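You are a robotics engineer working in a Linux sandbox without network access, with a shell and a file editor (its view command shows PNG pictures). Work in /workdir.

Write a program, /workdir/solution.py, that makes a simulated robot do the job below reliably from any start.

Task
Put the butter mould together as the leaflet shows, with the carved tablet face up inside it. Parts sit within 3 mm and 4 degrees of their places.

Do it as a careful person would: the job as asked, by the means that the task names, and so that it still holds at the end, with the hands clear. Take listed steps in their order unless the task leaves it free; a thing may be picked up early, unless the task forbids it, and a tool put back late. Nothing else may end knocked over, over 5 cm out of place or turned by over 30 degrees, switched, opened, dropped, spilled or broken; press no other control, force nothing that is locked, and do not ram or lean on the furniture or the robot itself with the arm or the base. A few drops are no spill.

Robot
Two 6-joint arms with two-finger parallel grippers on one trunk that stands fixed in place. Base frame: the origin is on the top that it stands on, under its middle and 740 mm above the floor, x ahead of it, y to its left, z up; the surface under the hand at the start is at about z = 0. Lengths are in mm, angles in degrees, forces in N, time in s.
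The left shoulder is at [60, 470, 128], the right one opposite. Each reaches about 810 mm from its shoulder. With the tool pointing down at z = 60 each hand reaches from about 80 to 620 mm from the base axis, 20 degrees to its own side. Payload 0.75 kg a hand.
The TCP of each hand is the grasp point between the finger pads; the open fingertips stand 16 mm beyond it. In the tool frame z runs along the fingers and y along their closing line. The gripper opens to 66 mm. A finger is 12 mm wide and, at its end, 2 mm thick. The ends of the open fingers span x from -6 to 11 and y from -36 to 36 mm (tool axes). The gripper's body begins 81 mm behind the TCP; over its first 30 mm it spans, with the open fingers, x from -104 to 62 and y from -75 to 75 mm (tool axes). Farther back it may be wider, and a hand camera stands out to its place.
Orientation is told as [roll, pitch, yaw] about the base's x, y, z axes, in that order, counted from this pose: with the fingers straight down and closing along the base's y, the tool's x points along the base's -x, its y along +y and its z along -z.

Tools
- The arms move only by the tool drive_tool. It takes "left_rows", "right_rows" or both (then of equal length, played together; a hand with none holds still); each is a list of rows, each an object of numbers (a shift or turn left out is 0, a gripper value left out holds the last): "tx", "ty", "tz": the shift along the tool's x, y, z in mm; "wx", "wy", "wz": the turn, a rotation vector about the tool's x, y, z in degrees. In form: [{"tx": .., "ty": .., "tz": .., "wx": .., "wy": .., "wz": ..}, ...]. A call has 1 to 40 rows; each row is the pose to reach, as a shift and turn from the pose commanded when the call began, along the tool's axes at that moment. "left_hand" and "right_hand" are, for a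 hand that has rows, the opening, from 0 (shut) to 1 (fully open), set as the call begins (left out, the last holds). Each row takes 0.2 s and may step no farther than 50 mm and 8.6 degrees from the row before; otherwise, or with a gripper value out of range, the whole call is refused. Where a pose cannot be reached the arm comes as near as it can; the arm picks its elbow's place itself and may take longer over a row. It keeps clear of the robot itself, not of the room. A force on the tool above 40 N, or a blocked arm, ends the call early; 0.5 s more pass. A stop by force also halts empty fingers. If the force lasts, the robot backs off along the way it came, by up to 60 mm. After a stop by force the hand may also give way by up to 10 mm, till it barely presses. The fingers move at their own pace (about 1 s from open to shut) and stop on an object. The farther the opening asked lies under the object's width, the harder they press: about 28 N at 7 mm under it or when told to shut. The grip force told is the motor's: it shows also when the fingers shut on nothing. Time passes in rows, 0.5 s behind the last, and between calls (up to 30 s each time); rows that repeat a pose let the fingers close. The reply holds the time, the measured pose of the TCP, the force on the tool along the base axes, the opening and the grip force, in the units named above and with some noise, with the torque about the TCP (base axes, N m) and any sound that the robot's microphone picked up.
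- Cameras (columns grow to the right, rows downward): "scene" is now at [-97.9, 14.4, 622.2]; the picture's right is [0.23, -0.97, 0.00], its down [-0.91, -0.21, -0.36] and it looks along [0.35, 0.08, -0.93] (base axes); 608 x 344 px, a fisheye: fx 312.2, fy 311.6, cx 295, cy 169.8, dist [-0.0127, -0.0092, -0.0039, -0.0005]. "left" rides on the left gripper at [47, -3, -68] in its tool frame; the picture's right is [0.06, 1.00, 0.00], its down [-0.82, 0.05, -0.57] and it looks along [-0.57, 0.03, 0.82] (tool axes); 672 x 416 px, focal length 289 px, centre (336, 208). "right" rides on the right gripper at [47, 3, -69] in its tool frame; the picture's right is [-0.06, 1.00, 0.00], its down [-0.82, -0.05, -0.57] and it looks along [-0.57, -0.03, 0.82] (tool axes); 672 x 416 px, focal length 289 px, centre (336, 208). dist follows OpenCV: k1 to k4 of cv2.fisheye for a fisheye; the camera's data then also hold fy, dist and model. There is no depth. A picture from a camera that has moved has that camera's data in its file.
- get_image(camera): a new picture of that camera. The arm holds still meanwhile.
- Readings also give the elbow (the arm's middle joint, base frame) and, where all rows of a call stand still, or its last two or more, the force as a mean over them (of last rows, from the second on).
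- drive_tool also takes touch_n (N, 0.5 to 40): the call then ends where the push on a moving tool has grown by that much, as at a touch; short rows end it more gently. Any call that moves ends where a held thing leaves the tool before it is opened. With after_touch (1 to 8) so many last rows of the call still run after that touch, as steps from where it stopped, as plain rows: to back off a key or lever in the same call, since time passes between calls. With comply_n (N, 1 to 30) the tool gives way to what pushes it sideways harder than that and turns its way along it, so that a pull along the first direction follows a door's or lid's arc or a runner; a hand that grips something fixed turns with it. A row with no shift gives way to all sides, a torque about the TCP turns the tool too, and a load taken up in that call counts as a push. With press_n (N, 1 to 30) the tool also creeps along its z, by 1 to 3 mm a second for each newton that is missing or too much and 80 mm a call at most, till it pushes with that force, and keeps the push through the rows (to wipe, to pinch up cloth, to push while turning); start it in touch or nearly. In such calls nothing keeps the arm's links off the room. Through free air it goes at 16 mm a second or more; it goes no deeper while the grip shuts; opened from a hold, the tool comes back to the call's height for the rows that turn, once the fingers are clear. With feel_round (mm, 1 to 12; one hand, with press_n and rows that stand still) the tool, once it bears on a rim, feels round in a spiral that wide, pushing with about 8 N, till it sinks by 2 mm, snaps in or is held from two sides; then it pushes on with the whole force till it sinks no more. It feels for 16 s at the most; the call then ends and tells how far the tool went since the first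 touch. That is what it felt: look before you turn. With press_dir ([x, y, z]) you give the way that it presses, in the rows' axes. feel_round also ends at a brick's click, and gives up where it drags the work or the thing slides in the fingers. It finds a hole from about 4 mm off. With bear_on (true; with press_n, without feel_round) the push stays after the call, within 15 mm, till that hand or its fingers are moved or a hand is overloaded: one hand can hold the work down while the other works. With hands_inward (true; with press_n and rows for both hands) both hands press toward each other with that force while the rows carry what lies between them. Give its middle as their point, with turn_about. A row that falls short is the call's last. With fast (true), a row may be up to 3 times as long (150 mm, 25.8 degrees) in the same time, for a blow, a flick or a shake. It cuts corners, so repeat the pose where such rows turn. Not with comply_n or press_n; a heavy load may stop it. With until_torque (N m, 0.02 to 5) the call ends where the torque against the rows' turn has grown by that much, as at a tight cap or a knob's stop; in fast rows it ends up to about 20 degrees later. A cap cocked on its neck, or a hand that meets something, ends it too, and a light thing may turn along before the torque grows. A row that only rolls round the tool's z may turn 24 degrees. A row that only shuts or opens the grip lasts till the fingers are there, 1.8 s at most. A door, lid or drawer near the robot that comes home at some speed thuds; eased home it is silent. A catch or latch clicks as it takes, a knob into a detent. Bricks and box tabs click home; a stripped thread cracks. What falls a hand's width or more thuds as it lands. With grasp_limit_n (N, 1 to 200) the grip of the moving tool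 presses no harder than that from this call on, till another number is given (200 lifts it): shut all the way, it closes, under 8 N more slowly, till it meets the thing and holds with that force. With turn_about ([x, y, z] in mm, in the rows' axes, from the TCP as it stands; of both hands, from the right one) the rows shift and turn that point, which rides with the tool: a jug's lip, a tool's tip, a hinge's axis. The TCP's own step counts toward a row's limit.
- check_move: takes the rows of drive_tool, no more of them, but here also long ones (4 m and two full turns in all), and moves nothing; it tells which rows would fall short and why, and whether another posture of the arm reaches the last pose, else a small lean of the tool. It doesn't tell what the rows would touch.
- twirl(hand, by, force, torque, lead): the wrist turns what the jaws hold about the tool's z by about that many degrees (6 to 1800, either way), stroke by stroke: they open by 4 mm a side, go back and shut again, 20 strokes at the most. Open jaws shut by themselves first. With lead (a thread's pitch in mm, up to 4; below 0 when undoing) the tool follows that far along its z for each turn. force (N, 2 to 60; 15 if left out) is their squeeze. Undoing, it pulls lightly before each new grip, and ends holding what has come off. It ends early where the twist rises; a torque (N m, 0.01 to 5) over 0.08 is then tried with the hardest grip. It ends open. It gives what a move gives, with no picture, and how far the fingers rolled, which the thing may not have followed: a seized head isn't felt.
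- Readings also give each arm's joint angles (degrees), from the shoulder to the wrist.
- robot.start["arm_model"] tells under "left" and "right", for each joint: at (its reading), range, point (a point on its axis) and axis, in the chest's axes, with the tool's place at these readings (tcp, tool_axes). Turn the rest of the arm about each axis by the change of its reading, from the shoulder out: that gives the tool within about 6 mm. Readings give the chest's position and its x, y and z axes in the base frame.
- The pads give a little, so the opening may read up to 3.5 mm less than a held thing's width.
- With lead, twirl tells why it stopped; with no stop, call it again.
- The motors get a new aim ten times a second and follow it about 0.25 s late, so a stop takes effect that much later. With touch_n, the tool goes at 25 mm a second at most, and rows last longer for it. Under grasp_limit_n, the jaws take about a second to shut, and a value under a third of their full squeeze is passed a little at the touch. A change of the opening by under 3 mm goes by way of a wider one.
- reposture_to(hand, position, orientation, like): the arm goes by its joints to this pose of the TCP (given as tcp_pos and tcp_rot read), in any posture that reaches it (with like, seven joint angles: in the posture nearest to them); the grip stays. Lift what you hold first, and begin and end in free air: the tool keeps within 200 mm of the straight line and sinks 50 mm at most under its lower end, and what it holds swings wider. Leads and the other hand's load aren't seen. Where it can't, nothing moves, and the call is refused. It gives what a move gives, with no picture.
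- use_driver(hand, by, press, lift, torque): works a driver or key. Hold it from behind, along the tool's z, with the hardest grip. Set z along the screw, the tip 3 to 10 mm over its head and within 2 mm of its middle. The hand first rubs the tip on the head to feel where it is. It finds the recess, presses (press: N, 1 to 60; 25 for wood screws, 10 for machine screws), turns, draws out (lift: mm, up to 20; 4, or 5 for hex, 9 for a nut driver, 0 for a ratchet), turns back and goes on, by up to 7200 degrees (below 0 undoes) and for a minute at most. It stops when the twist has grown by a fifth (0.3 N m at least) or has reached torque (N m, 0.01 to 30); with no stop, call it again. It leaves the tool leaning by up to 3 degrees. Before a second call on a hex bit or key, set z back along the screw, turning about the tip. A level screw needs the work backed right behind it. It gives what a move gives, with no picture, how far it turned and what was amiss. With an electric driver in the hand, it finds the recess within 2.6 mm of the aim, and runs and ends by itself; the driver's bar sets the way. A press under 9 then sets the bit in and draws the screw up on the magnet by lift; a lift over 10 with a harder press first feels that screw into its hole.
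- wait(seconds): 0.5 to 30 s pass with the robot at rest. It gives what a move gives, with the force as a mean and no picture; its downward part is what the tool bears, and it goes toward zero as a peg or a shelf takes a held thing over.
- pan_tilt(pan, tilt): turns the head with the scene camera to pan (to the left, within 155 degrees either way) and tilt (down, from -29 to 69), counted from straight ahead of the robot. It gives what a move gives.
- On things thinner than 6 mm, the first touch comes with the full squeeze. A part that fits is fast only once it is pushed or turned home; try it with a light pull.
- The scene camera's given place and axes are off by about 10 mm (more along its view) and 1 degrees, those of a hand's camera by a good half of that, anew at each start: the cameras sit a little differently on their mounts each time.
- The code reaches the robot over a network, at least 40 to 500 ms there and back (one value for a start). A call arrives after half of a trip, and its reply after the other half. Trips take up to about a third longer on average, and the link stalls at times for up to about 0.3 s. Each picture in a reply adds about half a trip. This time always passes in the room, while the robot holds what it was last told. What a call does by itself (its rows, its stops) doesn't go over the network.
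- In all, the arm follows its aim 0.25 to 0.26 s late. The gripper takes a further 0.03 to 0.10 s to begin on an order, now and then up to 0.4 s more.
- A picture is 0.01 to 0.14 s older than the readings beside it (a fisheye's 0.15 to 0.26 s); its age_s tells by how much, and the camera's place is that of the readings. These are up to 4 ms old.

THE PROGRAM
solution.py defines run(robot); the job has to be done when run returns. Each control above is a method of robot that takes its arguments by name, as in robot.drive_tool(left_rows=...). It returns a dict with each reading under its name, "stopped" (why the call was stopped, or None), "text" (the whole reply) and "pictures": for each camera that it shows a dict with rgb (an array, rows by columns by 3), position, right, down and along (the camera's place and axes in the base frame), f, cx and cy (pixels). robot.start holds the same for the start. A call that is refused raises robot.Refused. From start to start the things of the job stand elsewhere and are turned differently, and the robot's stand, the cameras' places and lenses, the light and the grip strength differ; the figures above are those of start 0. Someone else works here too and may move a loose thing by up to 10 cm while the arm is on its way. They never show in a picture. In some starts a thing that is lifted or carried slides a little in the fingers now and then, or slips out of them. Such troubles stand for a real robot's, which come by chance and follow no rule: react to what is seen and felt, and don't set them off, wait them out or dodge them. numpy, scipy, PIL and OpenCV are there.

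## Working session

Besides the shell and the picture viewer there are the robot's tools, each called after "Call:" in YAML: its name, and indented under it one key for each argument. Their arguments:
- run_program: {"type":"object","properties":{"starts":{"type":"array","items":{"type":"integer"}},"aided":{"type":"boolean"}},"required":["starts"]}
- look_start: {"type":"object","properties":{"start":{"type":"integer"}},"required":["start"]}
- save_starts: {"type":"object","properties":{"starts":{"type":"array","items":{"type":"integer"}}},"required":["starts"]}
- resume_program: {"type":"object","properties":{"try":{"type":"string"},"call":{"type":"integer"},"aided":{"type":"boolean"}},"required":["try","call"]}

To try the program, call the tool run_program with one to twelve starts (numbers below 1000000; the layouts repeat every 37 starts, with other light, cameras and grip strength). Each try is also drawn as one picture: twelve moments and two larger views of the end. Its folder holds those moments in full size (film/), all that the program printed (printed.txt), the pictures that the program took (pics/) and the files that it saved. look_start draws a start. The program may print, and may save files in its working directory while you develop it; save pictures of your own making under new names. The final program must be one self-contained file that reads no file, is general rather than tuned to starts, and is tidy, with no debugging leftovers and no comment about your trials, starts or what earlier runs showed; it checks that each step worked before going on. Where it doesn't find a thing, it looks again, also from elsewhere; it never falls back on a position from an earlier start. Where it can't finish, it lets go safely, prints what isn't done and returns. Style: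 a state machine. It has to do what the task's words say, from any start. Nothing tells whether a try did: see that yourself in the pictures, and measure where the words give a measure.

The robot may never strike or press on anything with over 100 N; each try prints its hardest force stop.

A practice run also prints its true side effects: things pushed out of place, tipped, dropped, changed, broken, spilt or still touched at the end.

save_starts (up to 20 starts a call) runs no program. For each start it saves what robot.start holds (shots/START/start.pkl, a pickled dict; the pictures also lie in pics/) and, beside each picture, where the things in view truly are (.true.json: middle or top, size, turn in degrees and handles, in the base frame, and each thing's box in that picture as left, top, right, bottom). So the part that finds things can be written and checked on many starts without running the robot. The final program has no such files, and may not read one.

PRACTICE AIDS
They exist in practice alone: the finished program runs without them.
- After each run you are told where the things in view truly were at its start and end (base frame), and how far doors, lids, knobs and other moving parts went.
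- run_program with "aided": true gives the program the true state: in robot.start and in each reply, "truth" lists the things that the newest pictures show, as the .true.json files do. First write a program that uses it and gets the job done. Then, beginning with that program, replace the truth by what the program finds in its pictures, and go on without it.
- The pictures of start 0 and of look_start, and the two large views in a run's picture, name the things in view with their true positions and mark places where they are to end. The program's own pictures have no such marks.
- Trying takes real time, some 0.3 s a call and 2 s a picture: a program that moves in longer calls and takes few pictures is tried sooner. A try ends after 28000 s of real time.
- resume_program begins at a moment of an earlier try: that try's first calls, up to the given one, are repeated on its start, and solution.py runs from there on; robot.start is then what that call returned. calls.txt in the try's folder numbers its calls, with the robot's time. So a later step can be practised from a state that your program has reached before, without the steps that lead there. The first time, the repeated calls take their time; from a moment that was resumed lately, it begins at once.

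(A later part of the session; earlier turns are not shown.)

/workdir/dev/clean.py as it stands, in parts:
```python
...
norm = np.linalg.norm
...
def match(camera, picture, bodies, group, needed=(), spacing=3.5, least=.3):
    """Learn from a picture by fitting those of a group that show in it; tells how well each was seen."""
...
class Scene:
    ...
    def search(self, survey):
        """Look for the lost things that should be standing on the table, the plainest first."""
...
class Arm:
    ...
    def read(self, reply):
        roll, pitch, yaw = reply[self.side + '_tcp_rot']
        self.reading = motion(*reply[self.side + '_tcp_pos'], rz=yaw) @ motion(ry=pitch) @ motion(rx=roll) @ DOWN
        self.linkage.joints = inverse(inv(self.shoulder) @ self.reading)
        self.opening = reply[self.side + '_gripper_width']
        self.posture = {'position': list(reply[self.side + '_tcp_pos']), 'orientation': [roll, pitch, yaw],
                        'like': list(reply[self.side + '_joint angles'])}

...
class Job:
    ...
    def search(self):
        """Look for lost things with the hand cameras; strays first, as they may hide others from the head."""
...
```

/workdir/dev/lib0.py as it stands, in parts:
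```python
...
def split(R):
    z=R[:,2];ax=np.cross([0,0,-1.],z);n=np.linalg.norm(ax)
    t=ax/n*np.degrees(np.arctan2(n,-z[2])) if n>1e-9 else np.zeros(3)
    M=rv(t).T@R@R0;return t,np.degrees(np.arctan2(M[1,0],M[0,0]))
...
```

```bash
cd /workdir; cat dev/ev.py dev/ends.py; python3 dev/ev.py <<'E'
160;175 -31 -105;174 -31 30 -105;142 -23 51 -105;189 21 55 165;194 40 76 -105;206 -40 51 75;160 -84 55 -15;155 -103 76 75;175 -32 97 75
161;224 0 164;223 0 30 -16;215 -32 51 -16;171 15 55 -106;295 -20 76 -16;233 32 51 164;276 -14 55 -106;152 20 76 -16;225 1 97 -16
162;357 95 180;357 95 30 180;357 62 51 0;411 96 55 -90;431 96 76 180;357 129 51 180;303 95 55 -90;283 96 76 180;357 95 97 0
163;194 3 -1;194 3 30 -1;193 -30 51 -1;248 2 55 -91;268 2 76 179;194 36 51 179;139 3 55 -91;120 3 76 -1;193 2 97 -1
164;314 -25 179;314 -26 30 -1;313 -59 51 -1;367 -26 55 -91;239 -24 76 179;314 8 51 179;259 -24 55 -91;387 -27 76 179;312 -25 97 179
165;215 -15 -29;215 -15 30 151;199 -44 51 -29;263 -41 55 -119;279 -51 76 151;231 14 51 151;168 12 55 -119;150 22 76 -29;216 -16 97 -29
166;215 1 167;215 1 30 -13;207 -31 51 -13;267 -11 55 -103;287 -16 76 167;222 33 51 167;162 13 55 -103;143 18 76 -13;215 0 97 167
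167;222 -6 -30;222 -6 30 -30;206 -35 51 -30;269 -33 55 -120;286 -43 76 150;239 22 51 150;176 21 55 -120;158 31 76 -30;224 -7 97 -30
168;276 47 120;276 47 30 120;305 63 51 120;304 -1 55 -150;313 -17 76 120;248 30 51 -60;250 94 55 -150;239 111 76 -60;277 47 97 -60
169;319 36 120;319 36 30 120;290 19 51 -60;293 83 55 -150;355 -29 76 -60;348 52 51 120;346 -11 55 -150;282 100 76 -60;319 37 97 -60
170;193 -18 96;193 -18 30 96;226 -14 51 96;188 36 55 -173;185 56 76 97;161 -22 51 -84;200 -72 55 7;202 -91 76 97;194 -17 97 -84
171;212 -20 -13;212 -20 30 -13;204 -52 51 -13;265 -33 55 77;284 -36 76 167;220 13 51 167;159 -8 55 -103;140 -2 76 -13;211 -18 97 167
E
python3 dev/ends.py 040
```

```text
# rows: start; base x y yaw; then tablet, side, end, clamp, side, end, clamp, rammer as x y z yaw
import sys,numpy as np
K=['tablet','side','end','clamp','side','end','clamp','rammer']
for l in sys.stdin:
    if not l.strip():continue
    p=[np.array(s.split(),float) for s in l.split(';')];n=int(p[0][0]);bx,by,ba=p[1]
    c,s=np.cos(np.radians(ba)),np.sin(np.radians(ba));out=[];seen=set()
    for k,(x,y,z,a) in zip(K,p[2:]):
        u,v=c*(x-bx)+s*(y-by),-s*(x-bx)+c*(y-by)
        su,sv,sz,sa={'tablet':(0,0,30,0),'side':(0,33*np.sign(v),51,0 if v<0 else 180),'end':(54*np.sign(u),0,55,90),'clamp':(74*np.sign(u),0,76,0),'rammer':(0,0,97,0)}[k]
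        per=360 if k=='side' else 180
        out.append((np.linalg.norm([u-su,v-sv,z-sz]),abs((a-ba-sa+per/2)%per-per/2),k));seen.add((k,su,sv))
    d=max(out);a=max(out,key=lambda o:o[1])
    print(n,'OK ' if d[0]<=3 and a[1]<=4 and len(seen)==8 else 'BAD',f'worst {d[0]:.1f} mm ({d[2]}), {a[1]:.0f} deg ({a[2]})',' '.join(f'{o[0]:.1f}' for o in out))
# montage of the last hand pictures of each try of a run
import sys,glob,cv2,numpy as np
ims=[]
for d in sorted(glob.glob(f'/workdir/runs/{sys.argv[1]}_start*'),key=lambda d:int(d.split('start')[1])):
    f=sorted([p for p in glob.glob(d+'/pics/*.png') if 'scene' not in p],key=lambda p:int(p.split('/')[-1].split('_')[0]))[int(sys.argv[2]) if len(sys.argv)>2 else -1]
    im=cv2.imread(f);im=(255*(im/255.)**.7).astype(np.uint8);im=cv2.resize(im[:330,120:552],(360,275),interpolation=cv2.INTER_AREA)
    cv2.putText(im,d.split('start')[1],(4,20),0,.7,(0,255,255),2);ims.append(im)
while len(ims)%4:ims.append(ims[0]*0)
cv2.imwrite('/workdir/pics/a.png',np.vstack([np.hstack(ims[i:i+4]) for i in range(0,len(ims),4)]))
160 OK  worst 1.3 mm (end), 0 deg (tablet) 1.0 1.2 0.2 0.5 1.0 1.3 1.0 1.0
161 OK  worst 1.4 mm (rammer), 0 deg (tablet) 1.0 0.3 1.1 0.4 0.3 0.9 1.0 1.4
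162 OK  worst 1.0 mm (clamp), 0 deg (tablet) 0.0 0.0 1.0 1.0 1.0 0.0 1.0 0.0
163 OK  worst 1.4 mm (rammer), 0 deg (tablet) 0.0 0.4 0.1 0.3 0.6 1.4 1.3 1.4
164 OK  worst 2.0 mm (rammer), 0 deg (tablet) 1.0 1.1 1.0 1.1 0.6 1.0 1.2 2.0
165 OK  worst 1.4 mm (rammer), 0 deg (tablet) 0.0 0.1 0.8 0.7 0.1 0.9 1.2 1.4
166 OK  worst 1.0 mm (rammer), 0 deg (tablet) 0.0 0.6 0.6 0.4 0.5 0.4 0.4 1.0
167 OK  worst 2.2 mm (rammer), 0 deg (tablet) 0.0 0.7 0.2 0.1 0.8 0.8 0.1 2.2
168 OK  worst 1.6 mm (end), 0 deg (tablet) 0.0 0.7 1.6 0.1 0.8 1.0 0.1 1.0
169 OK  worst 1.4 mm (clamp), 0 deg (tablet) 0.0 0.7 1.0 1.4 0.7 0.2 0.1 1.0
170 OK  worst 1.4 mm (rammer), 1 deg (end) 0.0 0.6 0.7 0.5 1.0 1.4 1.4 1.4
171 OK  worst 2.2 mm (rammer), 0 deg (tablet) 0.0 0.6 0.9 0.7 1.0 0.4 1.4 2.2
```

View /workdir/pics/a.png

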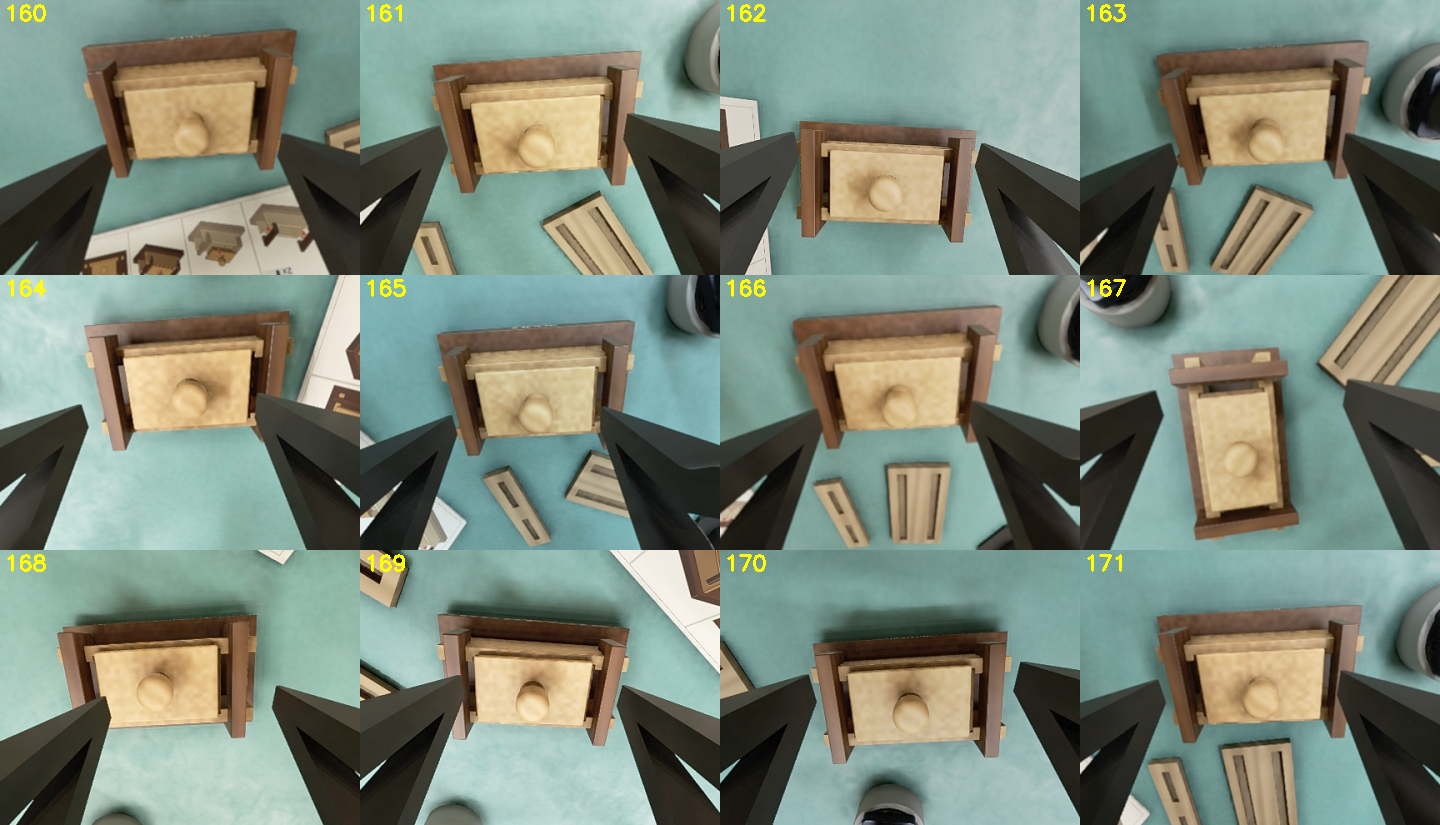

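```bash
cd /workdir; for s in $(seq 160 171); do d=runs/040_start$s; echo $s scene $(ls $d/pics/*scene.png | wc -l) hand $(ls $d/pics/*[tf]t.png $d/pics/*ht.png| wc -l) checks $(grep -c check_move $d/calls.txt) $(ls $d/pics/*.png | sed 's/.*\///' | sort -n | sed 's/.*_\(.\).*/\1/' | tr -d '\n' | sed 's/s/ /g'); done
grep -h "SEATED rammer" runs/0[23]*/dev.txt | python3 -c "
import sys,re,numpy as np
r=[]
for l in sys.stdin:
    m=re.findall(r'\[([-\d. ]+)\]',l)
    if len(m)>3 and 'true' in l:
        e,t=np.array(m[1].split(),float),np.array(m[2].split(),float);r.append(np.r_[e[:2],t[:3]])
r=np.array(r);r=r[abs(r[:,4])<2];print(len(r),np.sort(np.linalg.norm(r[:,2:4],axis=1)).round(1)[-15:],np.sort(np.linalg.norm(r[:,:2],axis=1)).round(1)[-15:],r.std(0).round(2))"
python3 - <<'E'
import glob,cv2,numpy as np
ims=[]
for s in range(160,172):
    f=sorted(glob.glob(f'/workdir/runs/040_start{s}/pics/*.png'),key=lambda p:int(p.split('/')[-1].split('_')[0]))
    idx=[i-1 for i in range(1,len(f)) if 'scene' in f[i] and 'scene' not in f[i-1]]
    im=cv2.imread(f[idx[-6]]);im=(255*(im/255.)**.7).astype(np.uint8);im=cv2.resize(im[:330,120:552],(360,275),interpolation=cv2.INTER_AREA)
    cv2.putText(im,str(s),(4,20),0,.7,(0,255,255),2);ims.append(im)
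cv2.imwrite('/workdir/pics/a.png',np.vstack([np.hstack(ims[i:i+4]) for i in range(0,len(ims),4)]))
E
```

```text
160 scene 13 hand 82 checks 23 lr llrr rrrr rrrrrrr lllllllll lllllllll lllllllll lllllll rrrrrrrrrr rrrrrrrr rrrrrrrrrrrrr
161 scene 14 hand 81 checks 12 lr llrr rrrr rrrrrrrr llllllllll lllllll lllllll lllllllllll llll rrrrrrr rrrrrrr rrrrrrrrrr
162 scene 14 hand 83 checks 14 lr llrrrr llll lllllll lllllll llllllllll llllllll lllllllll llllllllll rrrr llllllll llllllll
163 scene 13 hand 78 checks 2 lr llrr rrrrr rrrrrrrrrr lllllll lllllllll lllllll llllllll rrrrrrrr rrrrrrrr rrrrrrrrrr
164 scene 12 hand 68 checks 19 lr llrr rrrrrrr llllllll llllllll lllllll lllllllll rrrrrrr rrrrrrr rrrrrrrrr
165 scene 13 hand 75 checks 5 lr llrr rrrr rrrrrrr llllllll llllllll lllllll lllllll rrrrrrrrrr rrrrrrrr rrrrrrrrrr
166 scene 14 hand 80 checks 0 lr llrr rrrr rrrrrrrrrrr lllllll llllllll lllllll llllllllll llll rrrrrrr rrrrrrr rrrrrrrrr
167 scene 14 hand 73 checks 12 lr llrr rrrr rrrrrrr llllllll lllllll llllllll llllllll rrrrrrr rrrrrrr rrrr rrrrrrr
168 scene 13 hand 72 checks 23 lr llrr llll rrrrrrr lllllll llllllllll lllllll lllllllll rrrrrrr rrrrrrr rrrrrrrr
169 scene 16 hand 85 checks 15 lr llrr ll llll rrrrrrrr lllllll lllllll lllllllll llll rrrrrrrrrrr llll rrrrrrr rrrrrrrrr lllllll
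170 scene 14 hand 86 checks 31 lr llrrr rrrrrrr llllllllll llll llllllll lllllllll llll rrrrrrrrrr rrrrrrrr rrrrrrrrr rrrrrrrrrr
171 scene 14 hand 82 checks 48 lr llrr rrrr rrrrrrrr llllllll lllllllll lllllll llllllllll llll rrrrrrrrrr rrrrrrrr rrrrrrrr
65 [2.  2.  2.  2.  2.2 2.2 2.2 2.2 2.2 2.2 2.2 2.2 2.3 2.3 2.8] [2.2 2.2 2.2 2.2 2.3 2.3 2.3 2.3 2.4 2.4 2.5 2.5 2.6 2.7 3. ] [0.98 1.4  1.19 0.86 0.  ]
```

View /workdir/pics/a.png

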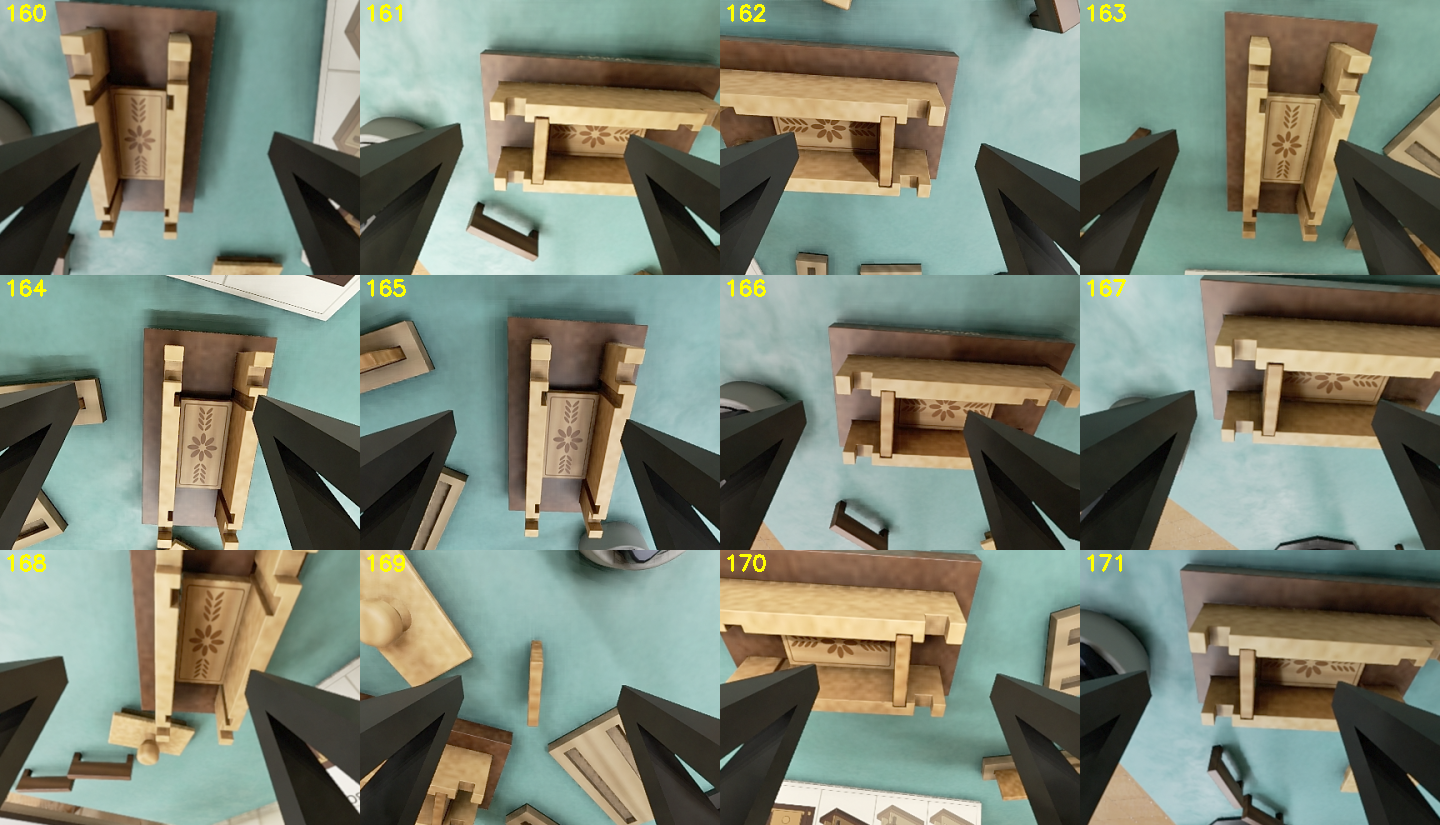

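```bash
cd /workdir; python3 - <<'E'
import glob,cv2,numpy as np,re
f=sorted(glob.glob(f'/workdir/runs/040_start169/pics/*.png'),key=lambda p:int(p.split('/')[-1].split('_')[0]))
idx=[i-1 for i in range(1,len(f)) if 'scene' in f[i] and 'scene' not in f[i-1]]
ims=[]
for i in idx[-12:]:
    im=cv2.imread(f[i]);im=(255*(im/255.)**.7).astype(np.uint8);im=cv2.resize(im[:330,120:552],(360,275),interpolation=cv2.INTER_AREA)
    cv2.putText(im,f[i].split('/')[-1],(4,20),0,.6,(0,255,255),2);ims.append(im)
cv2.imwrite('/workdir/pics/a.png',np.vstack([np.hstack(ims[i:i+4]) for i in range(0,len(ims),4)]))
n=0
for d in sorted(glob.glob('/workdir/runs/*/dev.txt')):
    L=open(d).read().split('\n');n+=1
    for i,l in enumerate(L):
        if 'slipped' in l and 'RECOVER' in l:
            inj=any(' DROP ' in x for x in L[max(0,i-4):i])
            kind=re.search(r'the (\w+) slipped',l)[1]
            if not inj or kind in('tablet','rammer','base'):
                st=[re.match(r'\[ *\d+\] ([A-Z_]+) call',x)[1] for x in L[:i] if re.match(r'\[ *\d+\] ([A-Z_]+) call',x)][-1]
                try:end=open(d.replace('dev.txt','printed.txt')).read()
                except:end=''
                print(d.split('/')[3],l[:7],'inj' if inj else 'REAL',kind,st,'together' in end)
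print(n)
E
```

```text
017_start8 [  799] REAL end SURVEY False
020_start25 [  473] REAL clamp GRASP False
026_start87 [  525] REAL clamp CARRY False
026_start90 [  429] REAL end CARRY False
031_start109 [   94] inj tablet CARRY False
031_start112 [  401] REAL side CARRY True
031_start112 [  933] REAL clamp CARRY True
031_start112 [ 1079] inj rammer CARRY True
031_start113 [  103] inj tablet CARRY True
031_start114 [  272] REAL side CARRY True
031_start114 [ 1054] inj rammer CARRY True
031_start116 [   55] inj tablet CARRY False
031_start116 [  779] inj rammer CARRY False
031_start117 [   57] inj tablet CARRY True
031_start117 [  803] inj rammer CARRY True
031_start119 [   96] inj tablet CARRY True
031_start119 [  846] inj rammer CARRY True
035_start122 [   92] inj tablet CARRY True
035_start136 [  112] inj tablet CARRY True
035_start147 [  796] inj rammer CARRY True
035_start149 [  376] REAL side CARRY True
035_start151 [  131] inj tablet CARRY False
035_start151 [  203] REAL tablet CARRY False
037_start134 [  722] REAL clamp SURVEY True
038_start118 [  796] REAL end CARRY True
038_start127 [  151] REAL tablet GRASP True
038_start128 [   94] REAL tablet CARRY True
038_start129 [   93] REAL tablet GRASP True
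038_start132 [   58] REAL base CARRY False
038_start151 [  434] REAL side CARRY True
039_start137 [  804] REAL clamp GRASP True
133
```

View /workdir/pics/a.png

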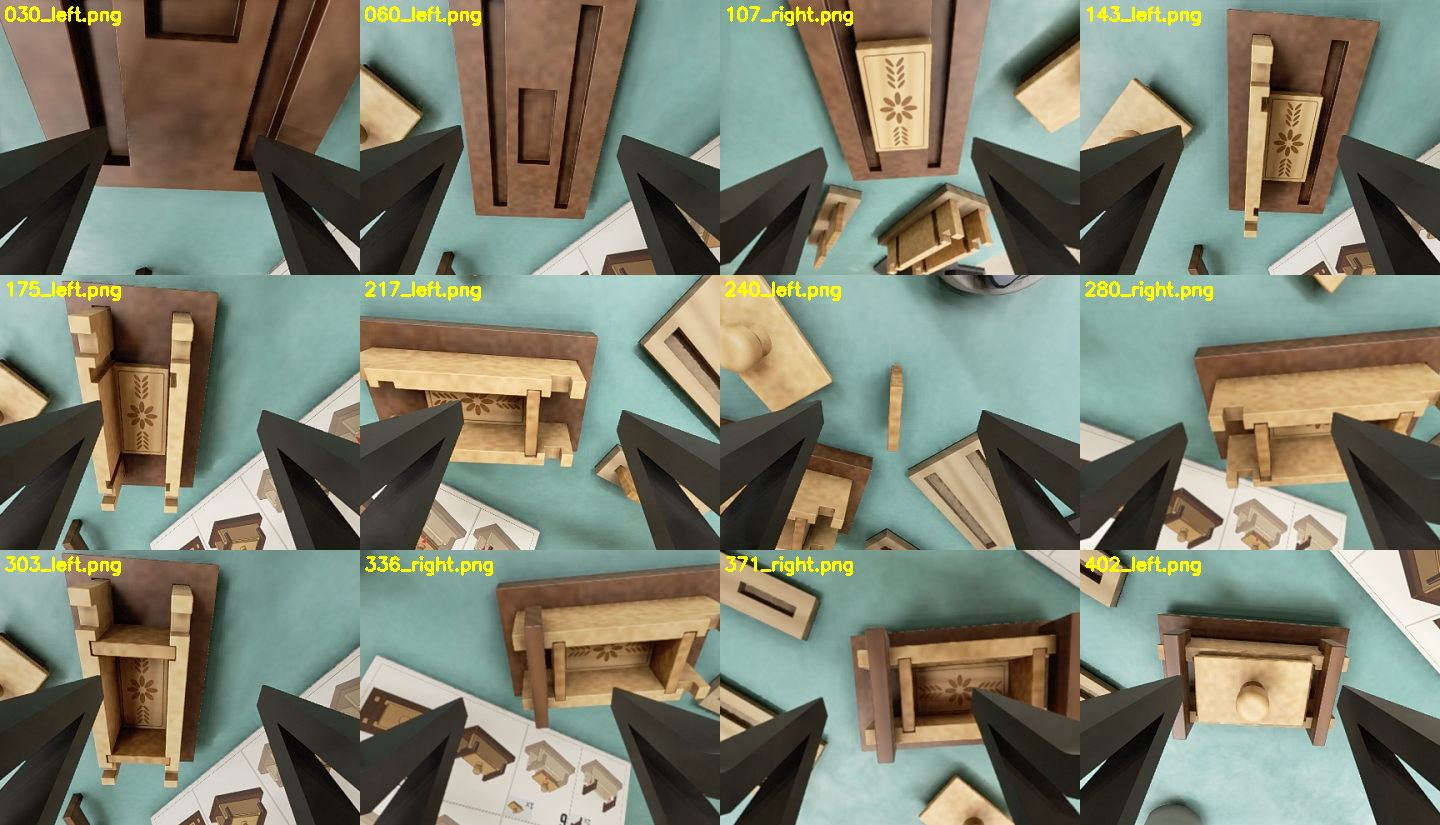

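```bash
cd /workdir; cmp solution.py dev/solution_040.py && echo same; wc solution.py; ls; ls dev | head -80; grep -n "open(\|np.load\|pickle\|imread\|truth" solution.py | head
```

```text
same
  2391  14430 118978 solution.py
__pycache__
dev
pics
runs
shots
solution.py
start0
__pycache__
ba.py
ba005left.pkl
ba005right.pkl
build.sh
clean.py
ctltest.py
dbg.py
dry.py
e1.py
e2.py
ed.py
ends.py
env.py
ev.py
fing.pkl
fing.py
geo.py
hook.py
kin.py
lg.sh
lib0.py
mkres.py
mont.py
ov.py
reach.py
res005.pkl
solution_025.py
solution_040.py
src
src_013
src_017
src_018
src_019
src_020
src_022
src_025
src_029
src_030
src_031
src_031pre
src_035
src_038
src_039
src_040
strad.py
sum.py
t.py
t2.py
t_foot.py
t_keep.py
t_survey.py
top.py
x1.py
x2.py
x3.py
x4.py
x5.py
xr.py
```

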